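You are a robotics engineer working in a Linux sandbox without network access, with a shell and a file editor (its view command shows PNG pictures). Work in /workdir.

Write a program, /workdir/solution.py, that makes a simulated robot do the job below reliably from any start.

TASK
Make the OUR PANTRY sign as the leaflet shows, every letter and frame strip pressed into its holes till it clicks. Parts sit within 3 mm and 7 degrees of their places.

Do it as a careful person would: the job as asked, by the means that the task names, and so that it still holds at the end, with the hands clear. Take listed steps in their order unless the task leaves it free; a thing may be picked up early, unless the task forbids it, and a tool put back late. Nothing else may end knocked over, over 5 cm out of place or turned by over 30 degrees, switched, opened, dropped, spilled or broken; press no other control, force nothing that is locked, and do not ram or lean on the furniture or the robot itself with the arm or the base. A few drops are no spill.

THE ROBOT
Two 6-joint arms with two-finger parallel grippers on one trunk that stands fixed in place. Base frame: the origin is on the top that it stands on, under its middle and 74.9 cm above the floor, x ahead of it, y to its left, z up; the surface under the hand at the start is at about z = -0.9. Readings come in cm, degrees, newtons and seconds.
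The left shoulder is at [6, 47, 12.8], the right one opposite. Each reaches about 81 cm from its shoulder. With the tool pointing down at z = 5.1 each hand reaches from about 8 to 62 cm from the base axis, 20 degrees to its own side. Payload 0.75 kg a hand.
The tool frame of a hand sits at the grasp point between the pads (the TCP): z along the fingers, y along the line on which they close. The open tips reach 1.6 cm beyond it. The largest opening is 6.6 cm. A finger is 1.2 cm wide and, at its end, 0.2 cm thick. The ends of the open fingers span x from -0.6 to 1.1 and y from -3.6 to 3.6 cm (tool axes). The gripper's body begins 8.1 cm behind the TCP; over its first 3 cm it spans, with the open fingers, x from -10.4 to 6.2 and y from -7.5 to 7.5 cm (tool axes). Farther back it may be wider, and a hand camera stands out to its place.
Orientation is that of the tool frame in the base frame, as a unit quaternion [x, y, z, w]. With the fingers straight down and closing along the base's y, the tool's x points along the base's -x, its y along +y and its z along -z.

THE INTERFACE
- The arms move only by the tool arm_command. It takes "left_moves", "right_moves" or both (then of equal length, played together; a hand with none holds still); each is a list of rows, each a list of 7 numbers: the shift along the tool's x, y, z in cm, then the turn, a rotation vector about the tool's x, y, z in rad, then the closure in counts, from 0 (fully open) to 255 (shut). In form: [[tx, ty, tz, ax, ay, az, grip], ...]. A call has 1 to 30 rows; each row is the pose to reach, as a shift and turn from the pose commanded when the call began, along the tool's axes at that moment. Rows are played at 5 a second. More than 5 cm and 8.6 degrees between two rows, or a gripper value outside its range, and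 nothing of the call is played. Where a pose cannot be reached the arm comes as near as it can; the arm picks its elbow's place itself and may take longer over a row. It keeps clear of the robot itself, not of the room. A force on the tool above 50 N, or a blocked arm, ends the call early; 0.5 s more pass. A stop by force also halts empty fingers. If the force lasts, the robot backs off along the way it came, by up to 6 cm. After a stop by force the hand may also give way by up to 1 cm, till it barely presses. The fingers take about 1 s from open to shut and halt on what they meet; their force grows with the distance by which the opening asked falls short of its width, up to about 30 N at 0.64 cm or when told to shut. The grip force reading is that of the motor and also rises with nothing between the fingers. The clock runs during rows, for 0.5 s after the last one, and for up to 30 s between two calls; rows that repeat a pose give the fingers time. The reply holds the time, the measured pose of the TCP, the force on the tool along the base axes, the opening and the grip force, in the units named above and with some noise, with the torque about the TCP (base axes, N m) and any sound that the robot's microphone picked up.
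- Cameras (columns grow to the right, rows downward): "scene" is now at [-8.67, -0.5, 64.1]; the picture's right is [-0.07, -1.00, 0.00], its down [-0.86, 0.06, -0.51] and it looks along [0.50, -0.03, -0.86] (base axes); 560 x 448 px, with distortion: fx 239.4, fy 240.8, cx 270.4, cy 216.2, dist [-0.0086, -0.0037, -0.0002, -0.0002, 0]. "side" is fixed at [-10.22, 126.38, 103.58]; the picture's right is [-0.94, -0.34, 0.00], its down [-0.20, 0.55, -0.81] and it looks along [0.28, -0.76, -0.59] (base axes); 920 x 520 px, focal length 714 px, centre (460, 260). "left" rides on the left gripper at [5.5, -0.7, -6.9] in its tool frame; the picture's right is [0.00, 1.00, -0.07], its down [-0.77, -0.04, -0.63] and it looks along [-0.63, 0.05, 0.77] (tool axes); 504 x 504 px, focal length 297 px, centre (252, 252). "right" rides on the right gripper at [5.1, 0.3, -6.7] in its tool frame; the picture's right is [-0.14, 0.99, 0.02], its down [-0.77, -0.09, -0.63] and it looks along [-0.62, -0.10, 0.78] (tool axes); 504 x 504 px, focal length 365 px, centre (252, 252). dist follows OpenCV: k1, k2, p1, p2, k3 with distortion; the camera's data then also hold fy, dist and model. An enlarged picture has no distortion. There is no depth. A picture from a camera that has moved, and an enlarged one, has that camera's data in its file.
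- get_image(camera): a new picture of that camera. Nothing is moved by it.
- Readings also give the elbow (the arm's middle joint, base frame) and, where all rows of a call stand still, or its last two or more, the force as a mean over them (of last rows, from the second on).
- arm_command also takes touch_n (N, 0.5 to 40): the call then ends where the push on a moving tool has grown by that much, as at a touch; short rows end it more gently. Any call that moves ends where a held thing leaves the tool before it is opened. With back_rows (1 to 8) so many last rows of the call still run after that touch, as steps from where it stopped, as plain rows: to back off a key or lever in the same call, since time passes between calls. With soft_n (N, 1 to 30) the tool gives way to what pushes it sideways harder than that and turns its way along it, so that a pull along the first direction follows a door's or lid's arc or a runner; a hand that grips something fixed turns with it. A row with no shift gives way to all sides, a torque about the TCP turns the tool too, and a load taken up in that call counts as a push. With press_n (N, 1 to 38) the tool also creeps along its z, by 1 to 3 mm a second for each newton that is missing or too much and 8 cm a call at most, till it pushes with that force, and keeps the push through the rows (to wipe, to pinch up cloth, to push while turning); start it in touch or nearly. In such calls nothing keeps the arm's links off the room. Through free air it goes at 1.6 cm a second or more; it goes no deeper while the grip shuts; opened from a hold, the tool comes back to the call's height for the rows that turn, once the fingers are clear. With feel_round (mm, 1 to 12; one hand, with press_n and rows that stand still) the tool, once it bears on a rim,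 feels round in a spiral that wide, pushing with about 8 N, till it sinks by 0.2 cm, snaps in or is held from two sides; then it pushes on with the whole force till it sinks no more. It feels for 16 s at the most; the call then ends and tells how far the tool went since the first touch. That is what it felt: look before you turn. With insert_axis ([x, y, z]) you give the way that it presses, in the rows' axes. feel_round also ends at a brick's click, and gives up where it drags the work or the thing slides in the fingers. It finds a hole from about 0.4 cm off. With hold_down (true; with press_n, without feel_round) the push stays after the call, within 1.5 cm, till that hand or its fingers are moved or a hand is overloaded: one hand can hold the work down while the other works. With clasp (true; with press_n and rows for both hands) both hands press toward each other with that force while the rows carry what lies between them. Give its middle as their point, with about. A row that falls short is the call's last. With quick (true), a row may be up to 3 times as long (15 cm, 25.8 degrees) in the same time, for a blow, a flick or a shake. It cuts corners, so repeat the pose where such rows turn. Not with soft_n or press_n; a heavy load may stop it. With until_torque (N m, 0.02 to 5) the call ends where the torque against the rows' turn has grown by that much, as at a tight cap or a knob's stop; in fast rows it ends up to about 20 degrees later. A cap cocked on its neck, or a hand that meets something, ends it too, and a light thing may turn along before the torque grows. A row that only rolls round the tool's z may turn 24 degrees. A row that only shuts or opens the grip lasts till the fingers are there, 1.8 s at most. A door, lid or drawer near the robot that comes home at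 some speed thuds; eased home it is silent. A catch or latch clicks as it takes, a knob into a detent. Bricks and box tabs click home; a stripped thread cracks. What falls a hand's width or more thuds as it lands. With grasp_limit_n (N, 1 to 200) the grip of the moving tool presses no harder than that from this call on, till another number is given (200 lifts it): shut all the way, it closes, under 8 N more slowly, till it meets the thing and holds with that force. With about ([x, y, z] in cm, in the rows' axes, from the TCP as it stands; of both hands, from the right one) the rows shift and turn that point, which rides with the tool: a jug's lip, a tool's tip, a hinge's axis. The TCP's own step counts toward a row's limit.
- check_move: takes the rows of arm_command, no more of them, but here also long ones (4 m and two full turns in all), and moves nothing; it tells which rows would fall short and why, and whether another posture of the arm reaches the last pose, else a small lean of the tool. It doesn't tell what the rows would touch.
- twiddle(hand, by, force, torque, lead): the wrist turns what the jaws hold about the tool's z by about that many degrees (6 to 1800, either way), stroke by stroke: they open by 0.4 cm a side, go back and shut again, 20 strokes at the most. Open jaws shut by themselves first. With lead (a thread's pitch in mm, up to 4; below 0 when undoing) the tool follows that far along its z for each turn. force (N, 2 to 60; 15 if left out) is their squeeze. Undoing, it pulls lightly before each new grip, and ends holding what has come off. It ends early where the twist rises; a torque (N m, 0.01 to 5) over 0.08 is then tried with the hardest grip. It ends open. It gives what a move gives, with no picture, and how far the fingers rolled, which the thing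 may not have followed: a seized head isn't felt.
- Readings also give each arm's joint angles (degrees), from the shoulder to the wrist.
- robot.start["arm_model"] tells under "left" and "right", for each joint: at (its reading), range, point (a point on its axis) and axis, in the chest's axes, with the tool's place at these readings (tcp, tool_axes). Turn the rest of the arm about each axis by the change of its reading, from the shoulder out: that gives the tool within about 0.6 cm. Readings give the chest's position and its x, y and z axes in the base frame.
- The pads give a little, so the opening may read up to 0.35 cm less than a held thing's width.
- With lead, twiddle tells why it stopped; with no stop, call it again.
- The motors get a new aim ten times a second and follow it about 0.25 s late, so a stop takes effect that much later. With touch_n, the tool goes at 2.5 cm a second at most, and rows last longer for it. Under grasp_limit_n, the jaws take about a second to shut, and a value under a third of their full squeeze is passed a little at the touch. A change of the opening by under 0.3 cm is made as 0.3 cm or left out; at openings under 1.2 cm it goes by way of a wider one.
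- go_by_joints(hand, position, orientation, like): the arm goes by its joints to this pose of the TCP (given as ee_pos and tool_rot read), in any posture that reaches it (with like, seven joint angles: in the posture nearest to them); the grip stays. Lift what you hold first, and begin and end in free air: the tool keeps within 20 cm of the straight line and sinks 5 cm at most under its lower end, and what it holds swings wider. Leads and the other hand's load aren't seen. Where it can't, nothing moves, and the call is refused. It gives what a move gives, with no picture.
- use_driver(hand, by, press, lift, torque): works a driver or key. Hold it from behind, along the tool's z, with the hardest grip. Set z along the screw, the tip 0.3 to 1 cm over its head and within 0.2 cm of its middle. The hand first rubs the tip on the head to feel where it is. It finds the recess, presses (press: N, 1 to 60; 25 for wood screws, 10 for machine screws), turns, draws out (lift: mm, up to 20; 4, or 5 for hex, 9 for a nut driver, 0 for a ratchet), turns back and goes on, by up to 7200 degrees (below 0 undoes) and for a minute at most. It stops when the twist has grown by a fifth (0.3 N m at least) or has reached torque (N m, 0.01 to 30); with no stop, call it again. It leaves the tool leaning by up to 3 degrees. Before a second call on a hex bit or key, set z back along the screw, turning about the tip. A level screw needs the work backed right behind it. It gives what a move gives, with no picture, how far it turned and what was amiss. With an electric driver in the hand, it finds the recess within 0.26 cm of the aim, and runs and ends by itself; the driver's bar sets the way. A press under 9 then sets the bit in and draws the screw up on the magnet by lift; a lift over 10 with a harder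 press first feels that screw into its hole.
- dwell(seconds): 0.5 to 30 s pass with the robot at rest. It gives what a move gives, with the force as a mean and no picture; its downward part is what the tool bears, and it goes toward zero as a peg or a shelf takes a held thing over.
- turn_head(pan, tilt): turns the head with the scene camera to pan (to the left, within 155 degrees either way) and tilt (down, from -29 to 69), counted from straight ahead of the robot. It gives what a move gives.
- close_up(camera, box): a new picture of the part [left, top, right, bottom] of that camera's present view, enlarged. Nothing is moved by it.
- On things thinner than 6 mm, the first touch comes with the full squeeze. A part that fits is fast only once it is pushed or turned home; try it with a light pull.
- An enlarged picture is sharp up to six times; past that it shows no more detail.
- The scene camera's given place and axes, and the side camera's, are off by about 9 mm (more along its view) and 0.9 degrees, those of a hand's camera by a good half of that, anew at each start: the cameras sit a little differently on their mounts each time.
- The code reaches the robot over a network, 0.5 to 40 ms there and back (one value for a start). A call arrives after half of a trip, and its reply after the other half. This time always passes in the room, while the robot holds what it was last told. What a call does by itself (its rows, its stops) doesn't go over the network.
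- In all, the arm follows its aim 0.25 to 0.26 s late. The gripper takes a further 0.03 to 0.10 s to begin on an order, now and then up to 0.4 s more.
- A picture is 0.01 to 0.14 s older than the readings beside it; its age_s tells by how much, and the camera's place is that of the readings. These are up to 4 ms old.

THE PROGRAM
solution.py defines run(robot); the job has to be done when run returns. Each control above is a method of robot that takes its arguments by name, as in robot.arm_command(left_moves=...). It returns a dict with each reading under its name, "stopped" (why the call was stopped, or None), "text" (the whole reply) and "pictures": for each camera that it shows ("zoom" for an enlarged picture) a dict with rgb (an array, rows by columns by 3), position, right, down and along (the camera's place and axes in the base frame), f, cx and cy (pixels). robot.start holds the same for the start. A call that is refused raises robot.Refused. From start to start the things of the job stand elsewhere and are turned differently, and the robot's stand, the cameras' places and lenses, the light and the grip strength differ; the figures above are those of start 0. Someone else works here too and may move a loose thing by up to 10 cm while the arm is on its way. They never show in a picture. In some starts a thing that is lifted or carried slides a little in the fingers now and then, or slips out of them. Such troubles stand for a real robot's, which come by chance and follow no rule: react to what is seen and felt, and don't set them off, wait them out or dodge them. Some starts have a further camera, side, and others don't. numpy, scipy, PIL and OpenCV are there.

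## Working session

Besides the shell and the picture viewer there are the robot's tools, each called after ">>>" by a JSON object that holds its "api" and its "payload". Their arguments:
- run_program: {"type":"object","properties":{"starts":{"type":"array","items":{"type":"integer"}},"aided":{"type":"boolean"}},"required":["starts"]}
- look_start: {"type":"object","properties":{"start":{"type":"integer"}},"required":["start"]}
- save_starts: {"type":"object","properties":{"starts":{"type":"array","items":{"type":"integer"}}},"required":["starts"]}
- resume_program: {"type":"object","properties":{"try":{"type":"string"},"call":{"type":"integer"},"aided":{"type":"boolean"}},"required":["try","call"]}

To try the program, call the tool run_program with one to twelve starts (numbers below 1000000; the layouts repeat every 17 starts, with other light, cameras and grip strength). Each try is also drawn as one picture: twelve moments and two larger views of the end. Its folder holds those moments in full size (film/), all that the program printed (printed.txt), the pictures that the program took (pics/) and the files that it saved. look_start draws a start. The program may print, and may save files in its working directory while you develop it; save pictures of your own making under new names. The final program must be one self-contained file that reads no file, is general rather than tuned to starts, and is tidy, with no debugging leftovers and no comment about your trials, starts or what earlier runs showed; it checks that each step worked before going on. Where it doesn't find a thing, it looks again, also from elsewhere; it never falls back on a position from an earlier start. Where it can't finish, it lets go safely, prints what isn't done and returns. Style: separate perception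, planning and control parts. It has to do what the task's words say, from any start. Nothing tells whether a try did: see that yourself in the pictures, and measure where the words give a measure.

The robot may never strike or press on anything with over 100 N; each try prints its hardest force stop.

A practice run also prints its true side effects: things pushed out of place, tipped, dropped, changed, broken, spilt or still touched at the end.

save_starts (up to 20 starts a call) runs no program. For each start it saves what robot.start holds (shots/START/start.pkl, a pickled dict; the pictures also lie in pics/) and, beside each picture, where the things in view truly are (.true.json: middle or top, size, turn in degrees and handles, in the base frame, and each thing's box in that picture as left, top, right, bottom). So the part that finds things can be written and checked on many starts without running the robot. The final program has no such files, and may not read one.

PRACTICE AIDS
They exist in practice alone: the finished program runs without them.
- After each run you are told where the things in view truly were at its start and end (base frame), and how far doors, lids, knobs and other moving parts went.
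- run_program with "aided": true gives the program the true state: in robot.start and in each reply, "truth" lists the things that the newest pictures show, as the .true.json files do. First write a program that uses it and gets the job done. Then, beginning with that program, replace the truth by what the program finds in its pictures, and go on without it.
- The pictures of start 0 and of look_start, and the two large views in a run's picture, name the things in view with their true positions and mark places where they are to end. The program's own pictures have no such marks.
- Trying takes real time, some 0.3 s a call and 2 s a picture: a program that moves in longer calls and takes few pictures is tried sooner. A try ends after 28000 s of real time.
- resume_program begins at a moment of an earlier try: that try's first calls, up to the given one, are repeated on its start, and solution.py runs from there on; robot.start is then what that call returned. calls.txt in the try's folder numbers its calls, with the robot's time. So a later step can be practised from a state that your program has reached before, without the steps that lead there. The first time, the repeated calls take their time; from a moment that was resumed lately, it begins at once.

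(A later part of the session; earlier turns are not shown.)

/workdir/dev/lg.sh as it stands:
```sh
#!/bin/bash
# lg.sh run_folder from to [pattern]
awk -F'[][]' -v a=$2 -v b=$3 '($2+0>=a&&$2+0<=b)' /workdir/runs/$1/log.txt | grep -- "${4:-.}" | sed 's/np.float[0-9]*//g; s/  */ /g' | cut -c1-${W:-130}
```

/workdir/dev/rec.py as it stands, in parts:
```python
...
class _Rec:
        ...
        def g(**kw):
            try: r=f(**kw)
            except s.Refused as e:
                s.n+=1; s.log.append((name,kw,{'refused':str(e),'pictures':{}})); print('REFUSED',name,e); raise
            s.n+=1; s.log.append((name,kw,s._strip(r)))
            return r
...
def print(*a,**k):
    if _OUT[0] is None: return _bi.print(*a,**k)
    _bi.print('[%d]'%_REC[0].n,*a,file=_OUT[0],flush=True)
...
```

>>> {"api": "run_program", "payload": {"starts": [17,18,19,21,22,23,24,26,27,28,29,33], "aided": true}}

```text
start 17: the program ran to its end; ended at 595 s after 383 calls; force stops 0; side effects: none; picture: runs/016_start17/film.png
truly, at the start (base frame, cm): sign board middle [36.4, -2.7, -0.3], turned 178.0 degrees; o-shaped letter middle [38.0, 27.7, 0.7], turned 95.0 degrees; u-shaped letter middle [30.1, 32.4, 0.7], turned -85.0 degrees; r-shaped letter middle [45.4, 28.3, 0.7], turned -85.0 degrees; p-shaped letter middle [37.5, 33.1, 0.7], turned -84.0 degrees; a-shaped letter middle [31.0, 21.7, 0.7], turned -85.0 degrees; n-shaped letter middle [45.0, 33.7, 0.7], turned 95.0 degrees; t-shaped letter middle [38.0, 20.2, 0.7], turned -4.0 degrees; r-shaped letter middle [30.6, 27.1, 0.7], turned -85.0 degrees; y-shaped letter middle [45.9, 23.0, 0.7], turned -85.0 degrees; long frame strip middle [34.8, -28.8, 0.9], turned 179.0 degrees; long frame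 strip middle [34.7, -36.8, 0.9], turned 179.0 degrees; short frame strip middle [34.7, -32.8, 0.9], turned 89.0 degrees; short frame strip middle [34.6, -40.9, 0.9], turned -90.0 degrees; letter board middle [38.0, 27.7, -0.2], turned -85.0 degrees; pantry sign leaflet middle [65.6, -1.1, 12.4], turned -93.0 degrees
truly, at the end (base frame, cm): sign board middle [36.7, -3.4, -0.3], turned 177.0 degrees; o-shaped letter middle [41.1, -7.1, 0.7], turned -3.0 degrees; u-shaped letter middle [36.5, -6.8, 0.7], turned 177.0 degrees; r-shaped letter middle [30.1, 0.5, 0.7], turned 177.0 degrees; p-shaped letter middle [48.1, -0.5, 0.7], turned 177.0 degrees; a-shaped letter middle [43.6, -0.2, 0.7], turned 177.0 degrees; n-shaped letter middle [39.1, 0.0, 0.7], turned 177.0 degrees; t-shaped letter middle [34.6, 0.2, 0.7], turned 177.0 degrees; r-shaped letter middle [31.9, -6.6, 0.7], turned 178.0 degrees; y-shaped letter middle [25.7, 0.7, 0.7], turned 177.0 degrees; long frame strip middle [37.2, 5.4, 0.9], turned 177.0 degrees; long frame strip middle [36.2, -12.1, 0.9], turned 177.0 degrees; short frame strip middle [21.4, -2.6, 0.9], turned 177.0 degrees; short frame strip middle [52.0, -4.2, 0.9], turned -3.0 degrees; striped tea towel middle [12.4, -81.7, 1.6], its own corners [[23.2, -88.9, 0.7], [12.5, -76.1, -0.2], [16.4, -75.8, 0.8], [3.8, -92.6, -0.2]], 29% lying open; frame board middle [34.7, -34.8, -0.2], turned -91.0 degrees

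start 18: the program ran to its end; ended at 1632 s after 697 calls; force stops 0; side effects: sign strip0 was dropped, not set down; picture: runs/016_start18/film.png
truly, at the start (base frame, cm): sign board middle [32.2, -2.3, -0.1], turned 2.0 degrees; o-shaped letter middle [31.8, 26.4, 1.0], turned 91.0 degrees; u-shaped letter middle [23.3, 32.2, 1.0], turned -89.0 degrees; r-shaped letter middle [40.2, 26.9, 1.0], turned 91.0 degrees; p-shaped letter middle [31.7, 32.4, 1.0], turned -89.0 degrees; a-shaped letter middle [23.6, 20.2, 1.0], turned -89.0 degrees; n-shaped letter middle [40.0, 32.5, 1.0], turned 91.0 degrees; t-shaped letter middle [31.9, 20.4, 1.0], turned -89.0 degrees; r-shaped letter middle [23.5, 26.6, 1.0], turned 91.0 degrees; y-shaped letter middle [40.3, 20.5, 1.0], turned -89.0 degrees; long frame strip middle [36.7, -28.4, 1.2], turned -177.0 degrees; long frame strip middle [37.2, -37.3, 1.2], turned -177.0 degrees; short frame strip middle [36.9, -32.9, 1.2], turned 93.0 degrees; short frame strip middle [37.4, -41.8, 1.2], turned 93.0 degrees; letter board middle [31.8, 26.4, 0.0], turned -89.0 degrees; pantry sign leaflet middle [62.3, -0.9, 12.5], turned -87.0 degrees
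truly, at the end (base frame, cm): sign board middle [32.3, -2.4, -0.1], turned 2.0 degrees; o-shaped letter middle [27.0, 1.4, 0.9], turned -178.0 degrees; u-shaped letter middle [32.1, 1.5, 0.9], turned 2.0 degrees; r-shaped letter middle [37.3, 1.7, 0.9], turned 2.0 degrees; p-shaped letter middle [19.8, -6.7, 0.9], turned 2.0 degrees; a-shaped letter middle [24.9, -6.5, 0.9], turned 2.0 degrees; n-shaped letter middle [29.9, -6.3, 0.9], turned 2.0 degrees; t-shaped letter middle [34.9, -6.2, 0.9], turned 2.0 degrees; r-shaped letter middle [39.9, -6.0, 0.9], turned 2.0 degrees; y-shaped letter middle [45.0, -5.8, 0.9], turned 2.0 degrees; long frame strip middle [30.2, -54.6, 0.8], turned 24.0 degrees; long frame strip middle [31.9, 7.5, 1.1], turned -178.0 degrees; short frame strip middle [36.9, -32.9, 1.2], turned 93.0 degrees; short frame strip middle [37.4, -41.8, 1.2], turned 93.0 degrees; frame board middle [37.0, -35.1, 0.0], turned -87.0 degrees; striped tea towel middle [16.6, -86.0, 1.7], its own corners [[28.1, -92.3, 0.8], [16.3, -80.5, -0.1], [20.2, -79.8, 0.9], [9.1, -97.7, -0.1]], 29% lying open

start 19: the program ran to its end; ended at 717 s after 475 calls; force stops 0; side effects: none; picture: runs/016_start19/film.png
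truly, at the start (base frame, cm): sign board middle [35.2, -7.0, 0.5], turned -82.0 degrees; o-shaped letter middle [33.1, 26.2, 1.5], turned 100.0 degrees; u-shaped letter middle [24.8, 30.2, 1.5], turned -80.0 degrees; r-shaped letter middle [40.5, 27.5, 1.5], turned -80.0 degrees; p-shaped letter middle [32.1, 31.5, 1.5], turned -80.0 degrees; a-shaped letter middle [26.7, 19.6, 1.5], turned -80.0 degrees; n-shaped letter middle [39.5, 32.9, 1.5], turned 100.0 degrees; t-shaped letter middle [34.1, 21.0, 1.5], turned -80.0 degrees; r-shaped letter middle [25.7, 24.8, 1.5], turned -80.0 degrees; y-shaped letter middle [41.5, 22.3, 1.5], turned -80.0 degrees; long frame strip middle [38.4, -29.5, 1.7], turned -174.0 degrees; long frame strip middle [39.2, -37.6, 1.7], turned -174.0 degrees; short frame strip middle [38.8, -33.6, 1.7], turned 96.0 degrees; short frame strip middle [39.6, -41.6, 1.7], turned 96.0 degrees; letter board middle [33.1, 26.2, 0.6], turned -80.0 degrees; frame board middle [39.0, -35.6, 0.6], turned -84.0 degrees
truly, at the end (base frame, cm): sign board middle [35.1, -7.3, 0.5], turned -81.0 degrees; o-shaped letter middle [37.8, -2.2, 1.4], turned 99.0 degrees; u-shaped letter middle [38.5, -6.7, 1.4], turned -81.0 degrees; r-shaped letter middle [32.6, -14.5, 1.4], turned -81.0 degrees; p-shaped letter middle [29.9, 3.4, 1.4], turned -81.0 degrees; a-shaped letter middle [30.6, -1.1, 1.4], turned -81.0 degrees; n-shaped letter middle [31.2, -5.6, 1.4], turned 99.0 degrees; t-shaped letter middle [32.0, -10.0, 1.4], turned -82.0 degrees; r-shaped letter middle [39.2, -11.3, 1.4], turned -81.0 degrees; y-shaped letter middle [33.3, -19.0, 1.4], turned -81.0 degrees; long frame strip middle [26.3, -8.6, 1.6], turned -81.0 degrees; long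 frame strip middle [43.8, -5.9, 1.6], turned 99.0 degrees; short frame strip middle [32.7, 7.9, 1.6], turned 99.0 degrees; short frame strip middle [37.4, -22.4, 1.6], turned 99.0 degrees; striped tea towel middle [23.3, -85.2, 2.3], its own corners [[35.0, -90.8, 1.5], [22.7, -79.6, 0.6], [26.5, -78.8, 1.6], [16.3, -97.1, 0.6]], 29% lying open; frame board middle [39.0, -35.6, 0.6], turned -84.0 degrees

start 21: the program ran to its end; ended at 796 s after 515 calls; force stops 0; side effects: none; picture: runs/016_start21/film.png
truly, at the start (base frame, cm): sign board middle [28.2, -5.1, 0.3], turned -94.0 degrees; o-shaped letter middle [40.2, 24.4, 1.4], turned -104.0 degrees; u-shaped letter middle [33.6, 32.2, 1.4], turned -104.0 degrees; r-shaped letter middle [48.2, 22.4, 1.4], turned -104.0 degrees; p-shaped letter middle [41.6, 30.2, 1.4], turned -104.0 degrees; a-shaped letter middle [30.8, 20.6, 1.4], turned -104.0 degrees; n-shaped letter middle [49.7, 28.3, 1.4], turned 76.0 degrees; t-shaped letter middle [38.8, 18.6, 1.4], turned -104.0 degrees; r-shaped letter middle [32.2, 26.3, 1.4], turned -104.0 degrees; y-shaped letter middle [46.9, 16.7, 1.4], turned -104.0 degrees; long frame strip middle [36.3, -27.7, 1.7], turned -172.0 degrees; long frame strip middle [37.5, -36.5, 1.7], turned -172.0 degrees; short frame strip middle [36.9, -32.1, 1.7], turned 98.0 degrees; short frame strip middle [38.1, -41.0, 1.7], turned 98.0 degrees; letter board middle [40.2, 24.4, 0.4], turned -104.0 degrees; frame board middle [37.2, -34.3, 0.4], turned -82.0 degrees
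truly, at the end (base frame, cm): sign board middle [28.1, -5.0, 0.3], turned -94.0 degrees; o-shaped letter middle [32.4, -0.2, 1.4], turned -94.0 degrees; u-shaped letter middle [32.0, -5.3, 1.4], turned -95.0 degrees; r-shaped letter middle [23.6, -12.2, 1.4], turned -94.0 degrees; p-shaped letter middle [25.2, 7.7, 1.4], turned -95.0 degrees; a-shaped letter middle [24.8, 2.8, 1.4], turned -94.0 degrees; n-shaped letter middle [24.4, -2.2, 1.4], turned 86.0 degrees; t-shaped letter middle [24.1, -7.2, 1.4], turned -94.0 degrees; r-shaped letter middle [31.6, -10.4, 1.4], turned -94.0 degrees; y-shaped letter middle [23.3, -17.1, 1.4], turned -94.0 degrees; long frame strip middle [37.8, -5.8, 1.6], turned -94.0 degrees; long frame strip middle [18.4, -4.2, 1.6], turned -95.0 degrees; short frame strip middle [29.4, 11.9, 1.6], turned -94.0 degrees; short frame strip middle [26.8, -21.9, 1.6], turned 85.0 degrees; frame board middle [37.2, -34.3, 0.4], turned -82.0 degrees; striped tea towel middle [6.5, -80.1, 2.1], its own corners [[16.9, -88.0, 1.3], [7.0, -74.5, 0.3], [11.0, -74.5, 1.4], [-2.8, -90.4, 0.3]], 29% lying open

start 22: the program ran to its end; ended at 772 s after 494 calls; force stops 0; side effects: none; picture: runs/016_start22/film.png
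truly, at the start (base frame, cm): sign board middle [30.2, -0.5, 0.2], turned 90.0 degrees; o-shaped letter middle [33.9, 32.9, 1.3], turned 93.0 degrees; u-shaped letter middle [25.3, 38.4, 1.3], turned -87.0 degrees; r-shaped letter middle [42.1, 33.4, 1.3], turned -87.0 degrees; p-shaped letter middle [33.5, 38.9, 1.3], turned -87.0 degrees; a-shaped letter middle [25.9, 26.5, 1.3], turned -87.0 degrees; n-shaped letter middle [41.7, 39.4, 1.3], turned 93.0 degrees; t-shaped letter middle [34.2, 27.0, 1.3], turned -87.0 degrees; r-shaped letter middle [25.6, 32.4, 1.3], turned -87.0 degrees; y-shaped letter middle [42.4, 27.5, 1.3], turned -87.0 degrees; long frame strip middle [33.9, -22.8, 1.5], turned 177.0 degrees; long frame strip middle [33.4, -31.7, 1.5], turned 177.0 degrees; short frame strip middle [33.7, -27.3, 1.5], turned 87.0 degrees; short frame strip middle [33.2, -36.1, 1.5], turned 87.0 degrees; letter board middle [33.8, 32.9, 0.3], turned -87.0 degrees; frame board middle [33.6, -29.5, 0.3], turned -93.0 degrees
truly, at the end (base frame, cm): sign board middle [30.2, -0.6, 0.2], turned 90.0 degrees; o-shaped letter middle [26.3, -5.7, 1.2], turned 90.0 degrees; u-shaped letter middle [26.4, -0.6, 1.2], turned 90.0 degrees; r-shaped letter middle [26.4, 4.5, 1.2], turned 90.0 degrees; p-shaped letter middle [34.1, -13.0, 1.2], turned 90.0 degrees; a-shaped letter middle [34.1, -8.1, 1.2], turned 90.0 degrees; n-shaped letter middle [34.1, -3.1, 1.2], turned 90.0 degrees; t-shaped letter middle [34.1, 1.9, 1.2], turned 90.0 degrees; r-shaped letter middle [34.1, 6.9, 1.2], turned 90.0 degrees; y-shaped letter middle [34.1, 11.8, 1.2], turned 90.0 degrees; long frame strip middle [20.5, -0.6, 1.4], turned -90.0 degrees; long frame strip middle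 [39.9, -0.6, 1.4], turned -90.0 degrees; short frame strip middle [30.2, 16.3, 1.4], turned -90.0 degrees; short frame strip middle [30.2, -17.5, 1.4], turned 90.0 degrees; striped tea towel middle [7.6, -76.0, 2.0], its own corners [[18.2, -83.5, 1.2], [7.9, -70.4, 0.2], [11.8, -70.2, 1.2], [-1.3, -86.6, 0.2]], 29% lying open; letter board middle [33.8, 32.9, 0.3], turned -87.0 degrees

start 23: the program ran to its end; ended at 1568 s after 874 calls; force stops 1, the hardest at 50 N; side effects: none; picture: runs/016_start23/film.png
truly, at the start (base frame, cm): sign board middle [37.3, -3.0, 0.0], turned -84.0 degrees; o-shaped letter middle [34.0, 24.7, 1.0], turned 101.0 degrees; u-shaped letter middle [25.7, 28.5, 1.0], turned -79.0 degrees; r-shaped letter middle [41.3, 26.1, 1.0], turned -79.0 degrees; p-shaped letter middle [33.0, 30.0, 1.0], turned -79.0 degrees; a-shaped letter middle [27.8, 18.1, 1.0], turned -79.0 degrees; n-shaped letter middle [40.2, 31.4, 1.0], turned 101.0 degrees; t-shaped letter middle [35.1, 19.6, 1.0], turned -79.0 degrees; r-shaped letter middle [26.8, 23.3, 1.0], turned -79.0 degrees; y-shaped letter middle [42.3, 21.0, 1.0], turned -79.0 degrees; long frame strip middle [29.1, -27.1, 1.1], turned -176.0 degrees; long frame strip middle [34.5, -39.0, 1.2], turned 168.0 degrees; short frame strip middle [35.4, -35.1, 1.2], turned 78.0 degrees; short frame strip middle [33.7, -42.9, 1.2], turned 78.0 degrees; letter board middle [34.0, 24.7, 0.0], turned -79.0 degrees; pantry sign leaflet middle [59.9, 1.2, 12.6], turned -91.0 degrees
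truly, at the end (base frame, cm): sign board middle [37.2, -2.6, 0.0], turned -83.0 degrees; o-shaped letter middle [40.1, 2.3, 0.9], turned 98.0 degrees; u-shaped letter middle [40.6, -2.2, 0.9], turned -83.0 degrees; r-shaped letter middle [34.5, -9.7, 0.9], turned -83.0 degrees; p-shaped letter middle [32.4, 8.0, 0.9], turned -83.0 degrees; a-shaped letter middle [32.9, 3.6, 0.9], turned -83.0 degrees; n-shaped letter middle [33.5, -0.9, 0.9], turned 97.0 degrees; t-shaped letter middle [34.0, -5.3, 0.9], turned -83.0 degrees; r-shaped letter middle [41.1, -6.8, 0.9], turned -83.0 degrees; y-shaped letter middle [35.1, -14.1, 0.9], turned -83.0 degrees; long frame strip middle [48.2, -0.3, 0.5], turned 95.0 degrees; long frame strip middle [28.5, -3.7, 1.1], turned 97.0 degrees; short frame strip middle [35.4, 12.4, 1.1], turned 97.0 degrees; short frame strip middle [39.0, -17.7, 1.1], turned 97.0 degrees; frame board middle [34.9, -37.1, 0.0], turned -102.0 degrees; striped tea towel middle [11.1, -84.2, 1.8], its own corners [[22.1, -91.2, 1.0], [11.1, -78.6, 0.1], [15.0, -78.2, 1.1], [2.8, -95.3, 0.1]], 29% lying open

start 24: the program ran to its end; ended at 806 s after 498 calls; force stops 0; side effects: none; picture: runs/016_start24/film.png
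truly, at the start (base frame, cm): sign board middle [31.3, -15.9, 0.5], turned -177.0 degrees; o-shaped letter middle [35.1, 20.0, 1.6], turned 98.0 degrees; u-shaped letter middle [26.5, 24.6, 1.6], turned -82.0 degrees; r-shaped letter middle [43.0, 21.0, 1.6], turned -83.0 degrees; p-shaped letter middle [34.3, 25.6, 1.6], turned -83.0 degrees; a-shaped letter middle [28.0, 13.3, 1.6], turned -83.0 degrees; n-shaped letter middle [42.2, 26.6, 1.6], turned 97.0 degrees; t-shaped letter middle [35.9, 14.3, 1.6], turned -82.0 degrees; r-shaped letter middle [27.2, 18.9, 1.6], turned -83.0 degrees; y-shaped letter middle [43.7, 15.4, 1.6], turned -82.0 degrees; long frame strip middle [37.1, -35.2, 1.8], turned -169.0 degrees; long frame strip middle [38.7, -43.6, 1.8], turned -169.0 degrees; short frame strip middle [37.9, -39.4, 1.8], turned 101.0 degrees; short frame strip middle [39.5, -47.8, 1.8], turned 101.0 degrees; letter board middle [35.1, 20.0, 0.6], turned -82.0 degrees; pantry sign leaflet middle [61.2, -6.5, 13.1], turned -91.0 degrees
truly, at the end (base frame, cm): sign board middle [31.4, -15.8, 0.5], turned -176.0 degrees; o-shaped letter middle [36.5, -19.1, 1.5], turned 4.0 degrees; u-shaped letter middle [31.7, -19.5, 1.5], turned -176.0 degrees; r-shaped letter middle [23.9, -12.6, 1.5], turned -176.0 degrees; p-shaped letter middle [43.0, -11.2, 1.5], turned -176.0 degrees; a-shaped letter middle [38.3, -11.5, 1.5], turned -175.0 degrees; n-shaped letter middle [33.5, -11.9, 1.5], turned 4.0 degrees; t-shaped letter middle [28.7, -12.3, 1.5], turned -175.0 degrees; r-shaped letter middle [26.8, -19.8, 1.5], turned -176.0 degrees; y-shaped letter middle [19.2, -13.0, 1.5], turned -175.0 degrees; long frame strip middle [30.7, -6.4, 1.7], turned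 -176.0 degrees; long frame strip middle [32.1, -25.1, 1.7], turned -176.0 degrees; short frame strip middle [47.6, -14.6, 1.7], turned -176.0 degrees; short frame strip middle [15.1, -17.0, 1.7], turned -176.0 degrees; frame board middle [38.3, -41.5, 0.6], turned -79.0 degrees; striped tea towel middle [10.4, -87.9, 2.3], its own corners [[21.4, -95.0, 1.5], [10.5, -82.4, 0.5], [14.4, -82.0, 1.6], [2.0, -99.0, 0.6]], 29% lying open

start 26: the program ran to its end; ended at 755 s after 485 calls; force stops 0; side effects: none; picture: runs/016_start26/film.png
truly, at the start (base frame, cm): sign board middle [27.6, -2.0, -0.2], turned 172.0 degrees; o-shaped letter middle [32.7, 26.9, 0.8], turned 82.0 degrees; u-shaped letter middle [26.1, 33.2, 0.8], turned -98.0 degrees; r-shaped letter middle [40.0, 25.7, 0.8], turned -98.0 degrees; p-shaped letter middle [33.4, 32.2, 0.8], turned -99.0 degrees; a-shaped letter middle [24.5, 22.6, 0.8], turned -98.0 degrees; n-shaped letter middle [40.8, 31.0, 0.8], turned 81.0 degrees; t-shaped letter middle [31.9, 21.6, 0.8], turned -98.0 degrees; r-shaped letter middle [25.3, 27.9, 0.8], turned -98.0 degrees; y-shaped letter middle [39.3, 20.5, 0.8], turned -98.0 degrees; long frame strip middle [39.5, -32.4, 1.0], turned 180.0 degrees; long frame strip middle [39.5, -40.5, 1.0], turned 180.0 degrees; short frame strip middle [39.5, -36.5, 1.0], turned 90.0 degrees; short frame strip middle [41.8, -22.4, 0.0], turned -93.0 degrees; letter board middle [32.7, 26.9, -0.1], turned -98.0 degrees; pantry sign leaflet middle [62.7, 1.5, 12.5], turned -91.0 degrees
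truly, at the end (base frame, cm): sign board middle [27.7, -2.2, -0.2], turned 172.0 degrees; o-shaped letter middle [31.7, -6.3, 0.8], turned -8.0 degrees; u-shaped letter middle [27.2, -5.7, 0.8], turned 172.0 degrees; r-shaped letter middle [21.5, 2.2, 0.8], turned 172.0 degrees; p-shaped letter middle [39.3, -0.4, 0.8], turned 172.0 degrees; a-shaped letter middle [34.8, 0.3, 0.8], turned 171.0 degrees; n-shaped letter middle [30.4, 0.9, 0.8], turned 172.0 degrees; t-shaped letter middle [25.9, 1.5, 0.8], turned 172.0 degrees; r-shaped letter middle [22.6, -5.0, 0.8], turned 172.0 degrees; y-shaped letter middle [17.0, 2.8, 0.8], turned 172.0 degrees; long frame strip middle [26.4, -10.9, 0.9], turned 172.0 degrees; long frame strip middle [28.9, 6.4, 0.9], turned 172.0 degrees; short frame strip middle [42.8, -4.4, 0.9], turned 172.0 degrees; short frame strip middle [12.5, -0.1, 0.9], turned -8.0 degrees; frame board middle [39.4, -38.5, -0.1], turned -90.0 degrees; striped tea towel middle [11.9, -81.1, 1.7], its own corners [[23.0, -87.9, 0.8], [11.8, -75.5, -0.1], [15.7, -75.0, 0.9], [3.7, -92.3, -0.1]], 29% lying open

start 27: the program ran to its end; ended at 850 s after 544 calls; force stops 0; side effects: none; picture: runs/016_start27/film.png
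truly, at the start (base frame, cm): sign board middle [31.1, -11.8, 0.4], turned 173.0 degrees; o-shaped letter middle [40.7, 20.8, 1.4], turned -100.0 degrees; u-shaped letter middle [34.5, 27.3, 1.4], turned -100.0 degrees; r-shaped letter middle [47.9, 19.4, 1.4], turned -101.0 degrees; p-shaped letter middle [41.7, 26.0, 1.4], turned -101.0 degrees; a-shaped letter middle [32.6, 17.0, 1.4], turned -101.0 degrees; n-shaped letter middle [48.9, 24.7, 1.4], turned 79.0 degrees; t-shaped letter middle [39.8, 15.7, 1.4], turned -100.0 degrees; r-shaped letter middle [33.5, 22.1, 1.4], turned -101.0 degrees; y-shaped letter middle [46.9, 14.3, 1.4], turned -100.0 degrees; long frame strip middle [34.9, -34.1, 1.6], turned 172.0 degrees; long frame strip middle [33.8, -41.9, 1.6], turned 172.0 degrees; short frame strip middle [38.0, -28.8, 0.6], turned 86.0 degrees; short frame strip middle [33.3, -45.8, 1.6], turned 82.0 degrees; letter board middle [40.7, 20.8, 0.5], turned -100.0 degrees; frame board middle [34.1, -40.0, 0.5], turned -98.0 degrees
truly, at the end (base frame, cm): sign board middle [31.2, -11.5, 0.4], turned 173.0 degrees; o-shaped letter middle [35.2, -15.4, 1.3], turned 173.0 degrees; u-shaped letter middle [30.8, -14.9, 1.3], turned 173.0 degrees; r-shaped letter middle [25.1, -7.2, 1.3], turned 173.0 degrees; p-shaped letter middle [42.6, -9.5, 1.3], turned 172.0 degrees; a-shaped letter middle [38.2, -8.9, 1.3], turned 173.0 degrees; n-shaped letter middle [33.8, -8.4, 1.3], turned -8.0 degrees; t-shaped letter middle [29.5, -7.8, 1.3], turned 173.0 degrees; r-shaped letter middle [26.3, -14.3, 1.3], turned 173.0 degrees; y-shaped letter middle [20.8, -6.7, 1.3], turned 173.0 degrees; long frame strip middle [32.3, -3.0, 1.5], turned 173.0 degrees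; long frame strip middle [30.1, -20.0, 1.5], turned 173.0 degrees; short frame strip middle [16.4, -9.6, 1.5], turned -7.0 degrees; short frame strip middle [46.0, -13.4, 1.5], turned 173.0 degrees; frame board middle [34.1, -40.0, 0.5], turned -98.0 degrees; striped tea towel middle [5.6, -84.1, 2.3], its own corners [[15.8, -92.2, 1.4], [6.1, -78.6, 0.5], [10.1, -78.6, 1.5], [-3.8, -94.4, 0.5]], 29% lying open

start 28: the program ran to its end; ended at 666 s after 359 calls; force stops 0; side effects: none; picture: runs/016_start28/film.png
truly, at the start (base frame, cm): sign board middle [29.2, -6.6, 0.3], turned -30.0 degrees; o-shaped letter middle [33.7, 23.1, 1.3], turned 95.0 degrees; u-shaped letter middle [26.0, 27.7, 1.3], turned -85.0 degrees; r-shaped letter middle [40.9, 23.6, 1.3], turned -86.0 degrees; p-shaped letter middle [33.2, 28.3, 1.3], turned -86.0 degrees; a-shaped letter middle [26.8, 17.3, 1.3], turned -85.0 degrees; n-shaped letter middle [40.5, 28.9, 1.3], turned 94.0 degrees; t-shaped letter middle [34.1, 17.9, 1.3], turned -85.0 degrees; r-shaped letter middle [26.4, 22.5, 1.3], turned -86.0 degrees; y-shaped letter middle [41.3, 18.5, 1.3], turned -85.0 degrees; long frame strip middle [38.4, -32.8, 1.5], turned -179.0 degrees; long frame strip middle [38.6, -40.6, 1.5], turned -179.0 degrees; short frame strip middle [39.0, -25.9, 0.5], turned -82.0 degrees; short frame strip middle [38.7, -44.5, 1.5], turned 91.0 degrees; letter board middle [33.6, 23.1, 0.4], turned -85.0 degrees; pantry sign leaflet middle [60.1, -5.5, 13.0], turned -86.0 degrees
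truly, at the end (base frame, cm): sign board middle [29.0, -6.3, 0.3], turned -30.0 degrees; o-shaped letter middle [26.8, -1.1, 1.2], turned 151.0 degrees; u-shaped letter middle [30.7, -3.4, 1.2], turned -30.0 degrees; r-shaped letter middle [33.1, -12.5, 1.2], turned -30.0 degrees; p-shaped letter middle [17.8, -3.8, 1.2], turned -30.0 degrees; a-shaped letter middle [21.6, -6.0, 1.2], turned -30.0 degrees; n-shaped letter middle [25.5, -8.2, 1.2], turned 150.0 degrees; t-shaped letter middle [29.3, -10.3, 1.2], turned -30.0 degrees; r-shaped letter middle [34.6, -5.6, 1.2], turned -30.0 degrees; y-shaped letter middle [42.5, -8.3, 2.1], turned -110.0 degrees; long frame strip middle [38.4, -32.8, 1.5], turned -179.0 degrees; long frame strip middle [38.6, -40.6, 1.5], turned -179.0 degrees; short frame strip middle [39.0, -25.9, 0.5], turned -82.0 degrees; short frame strip middle [38.7, -44.5, 1.5], turned 91.0 degrees; frame board middle [38.6, -38.6, 0.4], turned -89.0 degrees; striped tea towel middle [11.3, -85.6, 2.2], its own corners [[22.4, -92.5, 1.4], [11.2, -80.1, 0.4], [15.1, -79.6, 1.5], [3.1, -96.8, 0.4]], 29% lying open

start 29: the program ran to its end; ended at 1013 s after 558 calls; force stops 0; side effects: none; picture: runs/016_start29/film.png
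truly, at the start (base frame, cm): sign board middle [34.5, -9.4, 0.1], turned 173.0 degrees; o-shaped letter middle [39.2, 24.9, 1.2], turned 82.0 degrees; u-shaped letter middle [32.0, 31.6, 1.2], turned -97.0 degrees; r-shaped letter middle [47.0, 23.8, 1.2], turned -98.0 degrees; p-shaped letter middle [39.9, 30.6, 1.2], turned -98.0 degrees; a-shaped letter middle [30.5, 20.3, 1.2], turned -98.0 degrees; n-shaped letter middle [47.8, 29.6, 1.2], turned 82.0 degrees; t-shaped letter middle [38.4, 19.2, 1.2], turned -98.0 degrees; r-shaped letter middle [31.2, 25.9, 1.2], turned -98.0 degrees; y-shaped letter middle [46.3, 18.2, 1.2], turned -98.0 degrees; long frame strip middle [36.7, -30.5, 1.4], turned 174.0 degrees; long frame strip middle [35.8, -39.0, 1.4], turned 174.0 degrees; short frame strip middle [36.3, -34.8, 1.4], turned 84.0 degrees; short frame strip middle [35.3, -43.3, 1.4], turned 84.0 degrees; letter board middle [39.2, 24.9, 0.2], turned -98.0 degrees; frame board middle [36.0, -36.9, 0.2], turned -96.0 degrees
truly, at the end (base frame, cm): sign board middle [34.5, -9.4, 0.1], turned 173.0 degrees; o-shaped letter middle [38.9, -13.7, 1.1], turned -8.0 degrees; u-shaped letter middle [34.0, -13.1, 1.1], turned 173.0 degrees; r-shaped letter middle [27.8, -4.8, 1.1], turned 173.0 degrees; p-shaped letter middle [46.9, -7.2, 1.1], turned 173.0 degrees; a-shaped letter middle [42.1, -6.6, 1.1], turned 173.0 degrees; n-shaped letter middle [37.3, -6.0, 1.1], turned -7.0 degrees; t-shaped letter middle [32.6, -5.4, 1.1], turned 173.0 degrees; r-shaped letter middle [29.2, -12.4, 1.1], turned 173.0 degrees; y-shaped letter middle [23.1, -4.2, 1.1], turned 173.0 degrees; long frame strip middle [36.8, -30.5, 1.4], turned 174.0 degrees; long frame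 strip middle [36.3, -39.0, 2.2], turned 174.0 degrees; short frame strip middle [36.3, -34.8, 1.4], turned 84.0 degrees; short frame strip middle [35.3, -43.3, 1.4], turned 84.0 degrees; frame board middle [36.0, -36.9, 0.2], turned -96.0 degrees; striped tea towel middle [7.0, -82.5, 1.9], its own corners [[17.4, -90.5, 1.1], [7.5, -77.0, 0.1], [11.4, -76.9, 1.2], [-2.2, -92.9, 0.1]], 29% lying open

start 33: the program ran to its end; ended at 727 s after 480 calls; force stops 0; side effects: none; picture: runs/016_start33/film.png
truly, at the start (base frame, cm): sign board middle [36.3, -8.0, 0.0], turned 2.0 degrees; o-shaped letter middle [37.4, 26.6, 1.1], turned 99.0 degrees; u-shaped letter middle [28.1, 31.2, 1.1], turned -81.0 degrees; r-shaped letter middle [45.6, 28.0, 1.1], turned -81.0 degrees; p-shaped letter middle [36.4, 32.6, 1.1], turned -81.0 degrees; a-shaped letter middle [30.1, 19.3, 1.1], turned -81.0 degrees; n-shaped letter middle [44.7, 34.0, 1.1], turned 99.0 degrees; t-shaped letter middle [38.4, 20.7, 1.1], turned -81.0 degrees; r-shaped letter middle [29.1, 25.2, 1.1], turned -81.0 degrees; y-shaped letter middle [43.6, 15.0, 0.3], turned -98.0 degrees; long frame strip middle [41.7, -27.8, 1.3], turned -178.0 degrees; long frame strip middle [42.0, -36.8, 1.3], turned -178.0 degrees; short frame strip middle [41.8, -32.3, 1.3], turned 92.0 degrees; short frame strip middle [42.1, -41.4, 1.3], turned 92.0 degrees; letter board middle [37.4, 26.6, 0.0], turned -81.0 degrees; frame board middle [41.9, -34.6, 0.0], turned -88.0 degrees
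truly, at the end (base frame, cm): sign board middle [36.4, -7.9, 0.0], turned 2.0 degrees; o-shaped letter middle [31.1, -4.2, 1.0], turned -178.0 degrees; u-shaped letter middle [36.3, -4.0, 1.0], turned 2.0 degrees; r-shaped letter middle [41.5, -3.9, 1.0], turned 2.0 degrees; p-shaped letter middle [23.9, -12.2, 1.0], turned 2.0 degrees; a-shaped letter middle [28.9, -12.1, 1.0], turned 2.0 degrees; n-shaped letter middle [34.0, -11.9, 1.0], turned 1.0 degrees; t-shaped letter middle [39.0, -11.8, 1.0], turned 1.0 degrees; r-shaped letter middle [44.1, -11.6, 1.0], turned 1.0 degrees; y-shaped letter middle [49.1, -11.5, 1.0], turned 2.0 degrees; long frame strip middle [36.7, -17.8, 1.2], turned -178.0 degrees; long frame strip middle [36.1, 2.0, 1.2], turned -178.0 degrees; short frame strip middle [53.6, -7.4, 1.2], turned 2.0 degrees; short frame strip middle [19.2, -8.4, 1.2], turned -178.0 degrees; striped tea towel middle [16.8, -82.3, 1.7], its own corners [[28.1, -88.9, 0.9], [16.7, -76.8, 0.0], [20.6, -76.2, 1.0], [8.9, -93.7, 0.0]], 29% lying open; frame board middle [41.9, -34.6, 0.0], turned -88.0 degrees
```

```bash
cd /workdir; cp -r src dev/src_v2; cat > dev/sum.py <<'EOF'
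import sys,re,glob,itertools
for d in sorted(sum([glob.glob('/workdir/runs/%03d_*'%int(a)) for a in sys.argv[1:]],[])):
    out=[];sb=[]
    for l in open(d+'/log.txt'):
        if '=====' in l: out.append(' '+l.split("'")[1][0])
        elif 'CAL' in l: out.append('cal %.2f'%float(l.split(']')[2].split()[2]))
        elif ' down 0.7' in l: out.append('.')
        elif ' feel ' in l: out.append('f' if ' 0.25 [' in l else 'F')
        elif ' seated ' in l: out.append('^')
        elif 'route set' in l: out.append('_')
        elif 'offered' in l: out.append('=')
        elif 'Setback' in l: sb.append((l.split()[0],l.split('Setback: ')[1].strip())); out.append('!')
        elif 'Not done' in l or 'Traceback' in l: out.append(' '+l.strip()[:60])
        elif '!!' in l and 'snap' not in l: sb.append((l.split()[0],l.split('!!')[1].strip()[:70]))
    ck=[float(l.split()[-1]) for l in open(d+'/log.txt') if '] check' in l]
    print(d.split('/')[-1],''.join(out),'check %.2f'%min(ck) if ck else '')
    if sb: print('     ','; '.join('%s %s%s'%(g[0][0],k,' x%d'%len(g) if len(g)>1 else '') for k,g in ((k,list(g)) for k,g in itertools.groupby(sb,lambda x:x[1])))[:700])
EOF
python3 dev/sum.py 16
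```

```text
016_start17 cal 0.41 U. R.f O. A. N. P. R. T.f Y. l. l. s. s. check 0.53
016_start18 cal 0.37 U. R. O. A.f N. P. R. T! T. Y.ffff! Y.ffff.ffff! Y.^ l! l! l! l.ffffFF l! l! l! l! l! l! [697] Not done: long strip, short strip, short strip 
      [213] the T is not where it was; [265] a pose is out of reach of the left hand x2; [393] the long strip does not get to its place; [416] ['stopped in row 7 (right hand): the held thing left the tool; the com; [416] the right arm stopped: stopped in row 7 (right hand): the held thing left the tool; the commanded pose is now the measured one; [435] ['stopped in row 6 (right hand): the held thing left the tool; the com; [435] the right arm stopped: stopped in row 6 (right hand): the held thing left the tool; the commanded pose is now the measured one; [481] no long strip is in sight; [533] the fingers did not get the long strip; [574] the long strip is not where it was x4
016_start19 cal 0.37 U. R.ff^ O. A. N. P. R. T.ff Y.ffffFFFF.ffffFFFF.ffffF! Y. l.ff l. s. s. check 0.85
      [317] ['stopped in row 5 (left hand): the held thing left the tool; the comm; [317] the left arm stopped: stopped in row 5 (left hand): the held thing left the tool; the commanded pose is now the measured one
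016_start21 cal 0.39 U.ff R.f^ O. A. N. P. R. T. Y. l.^ l. s! s! s=.f^ s. check 0.84
      [385] the short strip is not where it was x2
016_start22 cal 0.40 U.^ R.^ O. A.^ N.^ P. R.^ T. Y. l. l. s. s=. check 0.87
016_start23 cal 0.37 U. R. O. A. N. P. R. T. Y. l=.^^^! l^^! l.^^^! l^! l^^^! l.^^^! l. s.ffffFFF^ s.ffffFFFF. l! l! l! l! l! l! [874] Not done: long strip check 0.08
      [375] the long strip does not click; [399] the long strip is not in its holes; [510] the long strip does not click; [531] ['stops so far: 1, the hardest at 50 N', 'stopped in row 3 (right hand; [531] the right arm stopped: stopped in row 3 (right hand): the force on the tool passed its limit at 50 N (the readings are from after the stop); the commanded pose is now the measured one; [532] ['stops so far: 1, the hardest at 50 N'] None x41; [578] the long strip is not in its holes; [579] ['stops so far: 1, the hardest at 50 N'] None x95; [686] the long strip does not click; [687] ['stops so far: 1, the hardest at 50 N'] None x122; [833] no hand can bring a long strip to its place; [834] ['stops
016_start24 cal 0.39 U. R.ffffFFF^ O_. A. N. P_. R. T. Y. l! l. l! l. s. s. check 0.57
      [346] ['stopped in row 6 (right hand): the held thing left the tool; the com; [346] the right arm stopped: stopped in row 6 (right hand): the held thing left the tool; the commanded pose is now the measured one; [396] ['stopped in row 7 (right hand): the held thing left the tool; the com; [396] the right arm stopped: stopped in row 7 (right hand): the held thing left the tool; the commanded pose is now the measured one
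016_start26 cal 0.47 U. R.ffffFFFF.ff O.f A.^ N. P. R. T.ffffFF Y. l. l. s. s=.^ check 0.80
016_start27 cal 0.47 U. R_.f^ O_. A. N. P_. R. T. Y. l. l. s. s=.^ check 0.78
016_start28 cal 0.44 U.f R.f O. A. N. P. R.f T. Y! Y__! Y__! Y__! Y__! Y__! [359] Not done: Y, long strip, long strip, short strip, shor 
      [278] ['stopped in row 17 (left hand): the held thing left the tool; the com; [278] the left arm stopped: stopped in row 17 (left hand): the held thing left the tool; the commanded pose is now the measured one; [296] the fingers met something on their way to the Y x5
016_start29 cal 0.43 U. R. O_. A. N.^ P. R. T.f Y. l! l! l! l! l! l! [558] Not done: long strip, long strip, short strip, short s 
      [370] the long strip does not get to its place x6
016_start33 cal 0.41 U. R. O. A.fff^ N. P. R.f T_. Y__. l. l. s. s.^ check 0.81
```

```bash
cd /workdir && W=150 dev/lg.sh 016_start29 325 372 | grep -v "home\|pegs" | head -30; echo; W=150 dev/lg.sh 016_start24 325 400 | grep -v "home\|pegs\|down\|press" | head -40; echo;  W=150 dev/lg.sh 016_start18 335 485 | grep -v "home\|pegs\|down\|press\|feel\|spare" | head -50
```

```text
[327] ===== ('long strip', 0, 9.2, 0) 502.5
[332] sides long strip 0.89 [ 35.92 -38.61 -0.05] [-0. -0.01 1. ] 0.89
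[336] sides long strip 1.0 [ 36.81 -30.07 -0.06] [-0. -0.01 1. ] 1.0
[336] route insert right 0.2 1.6356072035347957 [ 0. 0. -1.]
[338] hover 0.99 [ 0.09 -0.02 0. -0. -0.02 0.01]
[344] grasp [-0.03 0.04 0.08] [ 0.02 -0. 0.04] 0.6 -0.1156072035347957 [0.6 0.88 2.87]
[348] sign 0.88 [-0.03 0.04 0. -0. 0.01 -0.11] 0.58 [ 0.03 -0.03 0.05 -0.01 0.02 0.19]
[350] sign 0.903831705484598 [-0.02 0.04 0. 0. -0. -0. ]
[353] sign 0.88 [-0.02 -0. 0. -0. 0.01 0.01] 0.57 [ 0.03 -0.03 0.04 -0.02 0.04 0.23]
[355] sign 0.9015777610818934 [ 0.01 0. 0. 0. -0. 0. ]
[358] sign 0.88 [-0.02 -0. 0. -0. 0.01 0. ] 0.56 [ 0.02 -0.04 0.03 -0.01 0.04 0.17]
[360] sign 0.903831705484598 [ 0. -0. 0. 0. -0. 0.]
[363] sign 0.88 [-0.02 -0. 0. -0. 0.01 0. ] 0.57 [ 0.03 -0.04 0.04 -0.02 0.03 0.21]
[365] sign 0.9053343350864012 [-0. -0. 0. 0. -0. 0.]
[368] sign 0.88 [-0.02 -0. 0. -0. 0.01 0. ] 0.56 [ 0.02 -0.03 0.04 -0.02 0.03 0.2 ]
[370] sign 0.903831705484598 [ 0. -0. 0. 0. -0. 0.]
[370] Setback: the long strip does not get to its place
[371] ===== ('long strip', 0, 9.2, 0) 601.2

[326] ===== ('long strip', 0, 9.2, 0) 520.0
[332] sides long strip 1.0 [ 38.41 -43.53 -0.07] [ 0. -0. 1.] 1.0
[338] sides long strip 1.0 [ 36.75 -35.13 -0.06] [0. 0. 1.] 1.0
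[338] route insert right 0.2 1.6297314088845127 [ 0. 0. -1.]
[340] hover 1.0 [ 0.01 0.05 0. 0. -0.01 -0.01]
[345] grasp [-0.06 0.01 0.11] [-0.08 0.01 0.04] 0.6 -0.05973140888451267 [-0.91 -0.21 1.8 ]
[346] !! ['stopped in row 6 (right hand): the held thing left the tool; the commanded pose is now the measured one'] stopped in row 6 (right hand): th
[346] Setback: the right arm stopped: stopped in row 6 (right hand): the held thing left the tool; the commanded pose is now the measured one
[349] ===== ('long strip', 0, 9.2, 0) 563.3
[352] sign 0.9259796806966618 [ 0.03 -0.09 0. -0. -0. 0. ]
[354] stock l[ 38.4 -43.5]1.00 l[ 36.8 -35.1]1.00 s[ 37.6 -39.4]1.00 s[ 39.2 -47.8]1.00
[359] sides long strip 1.0 [ 38.42 -43.5 -0.07] [ 0. -0. 1.] 1.0
[365] sides long strip 1.0 [ 36.76 -35.14 -0.07] [0. 0. 1.] 1.0
[365] route insert right 0.2 1.6297314088845127 [ 0. 0. -1.]
[367] hover 1.0 [ 0.05 0.03 0.01 0. -0.02 -0.02]
[373] grasp [ 0.01 -0.01 0.09] [-0.01 -0.02 0.04] 0.6 -0.05973140888451267 [-2.13 -0.35 1.55]
[377] sign 0.92 [-0.01 -0. 0. -0. 0. 0.01] 0.95 [ 0.02 -0.02 0.04 -0. 0.04 0.21]
[377] load 0.98 [-0.07 0. 0.06 0.72 0.15 0.12]
[384] !! ['heard: snap'] None
[387] ===== ('long strip', 0, -9.2, 0) 631.5
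[387] route insert right 0.2 1.6297314088845127 [ 0. 0. -1.]
[389] hover 0.99 [ 0.04 0.04 0. 0. -0.01 0.02]
[395] grasp [-0.03 -0.01 -0.04] [ 0.07 0.02 -0.05] 0.6 -0.05973140888451267 [0.81 0.58 2.1 ]
[396] !! ['stopped in row 7 (right hand): the held thing left the tool; the commanded pose is now the measured one'] stopped in row 7 (right hand): th
[396] Setback: the right arm stopped: stopped in row 7 (right hand): the held thing left the tool; the commanded pose is now the measured one
[399] ===== ('long strip', 0, -9.2, 0) 647.1

[335] seated right 2.2 0.0 0.93 [-0.01 -0.07 0.17 -0.41 0.07 0.31]
[339] !! ['heard: snap'] None
[341] ===== ('long strip', 0, 9.2, 0) 554.0
[345] sides long strip 0.92 [ 37.01 -37.47 -0.03] [-0. -0.01 1. ] 0.96
[350] sides long strip 1.0 [ 36.62 -28.5 -0.02] [-0. 0. 1.] 1.0
[350] route insert right 1.6 1.7117720448723646 [ 0.5 0. -0.87]
[352] hover 1.0 [-0. 0.02 0. -0. 0. 0.01]
[358] grasp [ 0.04 -0.05 0.02] [ 0.1 -0.03 0.05] 0.6 -0.08177204487236467 [-0.74 -0.04 2.25]
[362] sign 0.97 [ 0. -0.03 0. -0. 0. -0.06] 0.56 [-0.05 0.05 0.06 0.04 0.04 0.15]
[365] sign 0.9169675090252708 [ 0. -0.03 0. -0. -0. -0. ]
[369] sign 0.96 [ 0. 0. 0. -0. 0. -0.03] 0.55 [-0.05 0.05 0.08 0.04 0.05 0.06]
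[372] sign 0.9176895306859206 [ 0. 0. 0. -0. -0. -0.]
[376] sign 0.96 [ 0. 0. 0. -0. 0. -0.03] 0.55 [-0.05 0.05 0.07 0.05 0.05 0.11]
[379] sign 0.9184115523465703 [-0. -0. 0. -0. -0. 0.]
[383] sign 0.97 [-0. 0. 0. -0. 0. -0.03] 0.55 [-0.05 0.05 0.06 0.04 0.04 0.13]
[386] sign 0.9176895306859206 [ 0. 0. 0. -0. -0. 0.]
[390] sign 0.97 [ 0.01 -0.01 0. -0. 0. -0.04] 0.54 [-0.05 0.06 0.07 0.03 0.05 0.03]
[393] sign 0.9184115523465703 [ 0. -0. 0. -0. -0. -0.]
[393] Setback: the long strip does not get to its place
[394] ===== ('long strip', 0, 9.2, 0) 674.6
[398] sign 0.97 [-0. 0. 0. -0. 0. -0.03] 0.56 [-0.05 0.04 0.07 0.04 0.04 0.13]
[401] sign 0.9184115523465703 [ 0. 0. 0. -0. -0. 0.]
[405] sign 0.97 [ 0. -0.01 0. 0. 0. -0.04] 0.54 [-0.07 0.07 0.07 0.04 0.05 0.11]
[408] sign 0.9176895306859206 [ 0. -0. 0. -0. -0. -0.]
[412] sign 0.96 [ 0. -0. 0. 0. 0. -0.03] 0.55 [-0.06 0.05 0.07 0.05 0.05 0.08]
[415] sign 0.9184115523465703 [ 0. -0. 0. -0. -0. -0.]
[416] !! ['stopped in row 7 (right hand): the held thing left the tool; the commanded pose is now the measured one'] stopped in row 7 (right hand): th
[416] Setback: the right arm stopped: stopped in row 7 (right hand): the held thing left the tool; the commanded pose is now the measured one
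[418] ===== ('long strip', 0, 9.2, 0) 732.4
[421] sign 0.9184115523465703 [-0. 0. 0. -0. -0. 0.]
[423] stock l[ 37.1 -37.5]1.00 s[ 36.8 -33. ]1.00 s[ 37.4 -42. ]1.00
[427] sides long strip 0.96 [ 37.03 -37.47 -0.04] [-0. -0. 1.] 0.97
[427] route insert right 1.6 1.7117720448723646 [ 0.5 0. -0.87]
[429] hover 0.99 [-0.19 0.03 0.01 0. -0.04 -0.03]
[434] grasp [-0.05 0. 0.09] [-0.08 -0.01 0.02] 0.6 -0.08177204487236467 [0.26 0.3 1.54]
[435] !! ['stopped in row 6 (right hand): the held thing left the tool; the commanded pose is now the measured one'] stopped in row 6 (right hand): th
[435] Setback: the right arm stopped: stopped in row 6 (right hand): the held thing left the tool; the commanded pose is now the measured one
[437] ===== ('long strip', 0, 9.2, 0) 790.4
[440] sign 0.9184115523465703 [ 0. 0. 0. -0. -0. -0.]
[442] stock l[ 37.1 -37.5]1.00 s[ 36.8 -33. ]1.00 s[ 37.4 -42. ]1.00
[446] sides long strip 0.94 [ 37.03 -37.48 -0.03] [-0. -0.01 1. ] 0.97
[446] route insert right 1.6 1.7117720448723646 [ 0.5 0. -0.87]
[448] hover 0.99 [-0.17 0.01 0.01 0. -0.04 -0.03]
[454] grasp [-0.01 -0.01 0.04] [-0.06 -0.03 -0.01] 0.6 -0.08177204487236467 [-0.57 -0.3 2.81]
[458] sign 0.95 [-0. -0. 0. -0. 0. -0.02] 0.89 [-0.05 0.03 0.03 0.01 0.09 0.13]
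[458] load 0.8 [ 0.32 -0.01 0.04 -0.34 0.01 -0.09]
[478] !! ['heard: snap'] None
[481] ===== ('long strip', 0, -9.2, 0) 880.2
[481] Setback: no long strip is in sight
[483] ===== ('long strip', 0, -9.2, 0) 882.7
```

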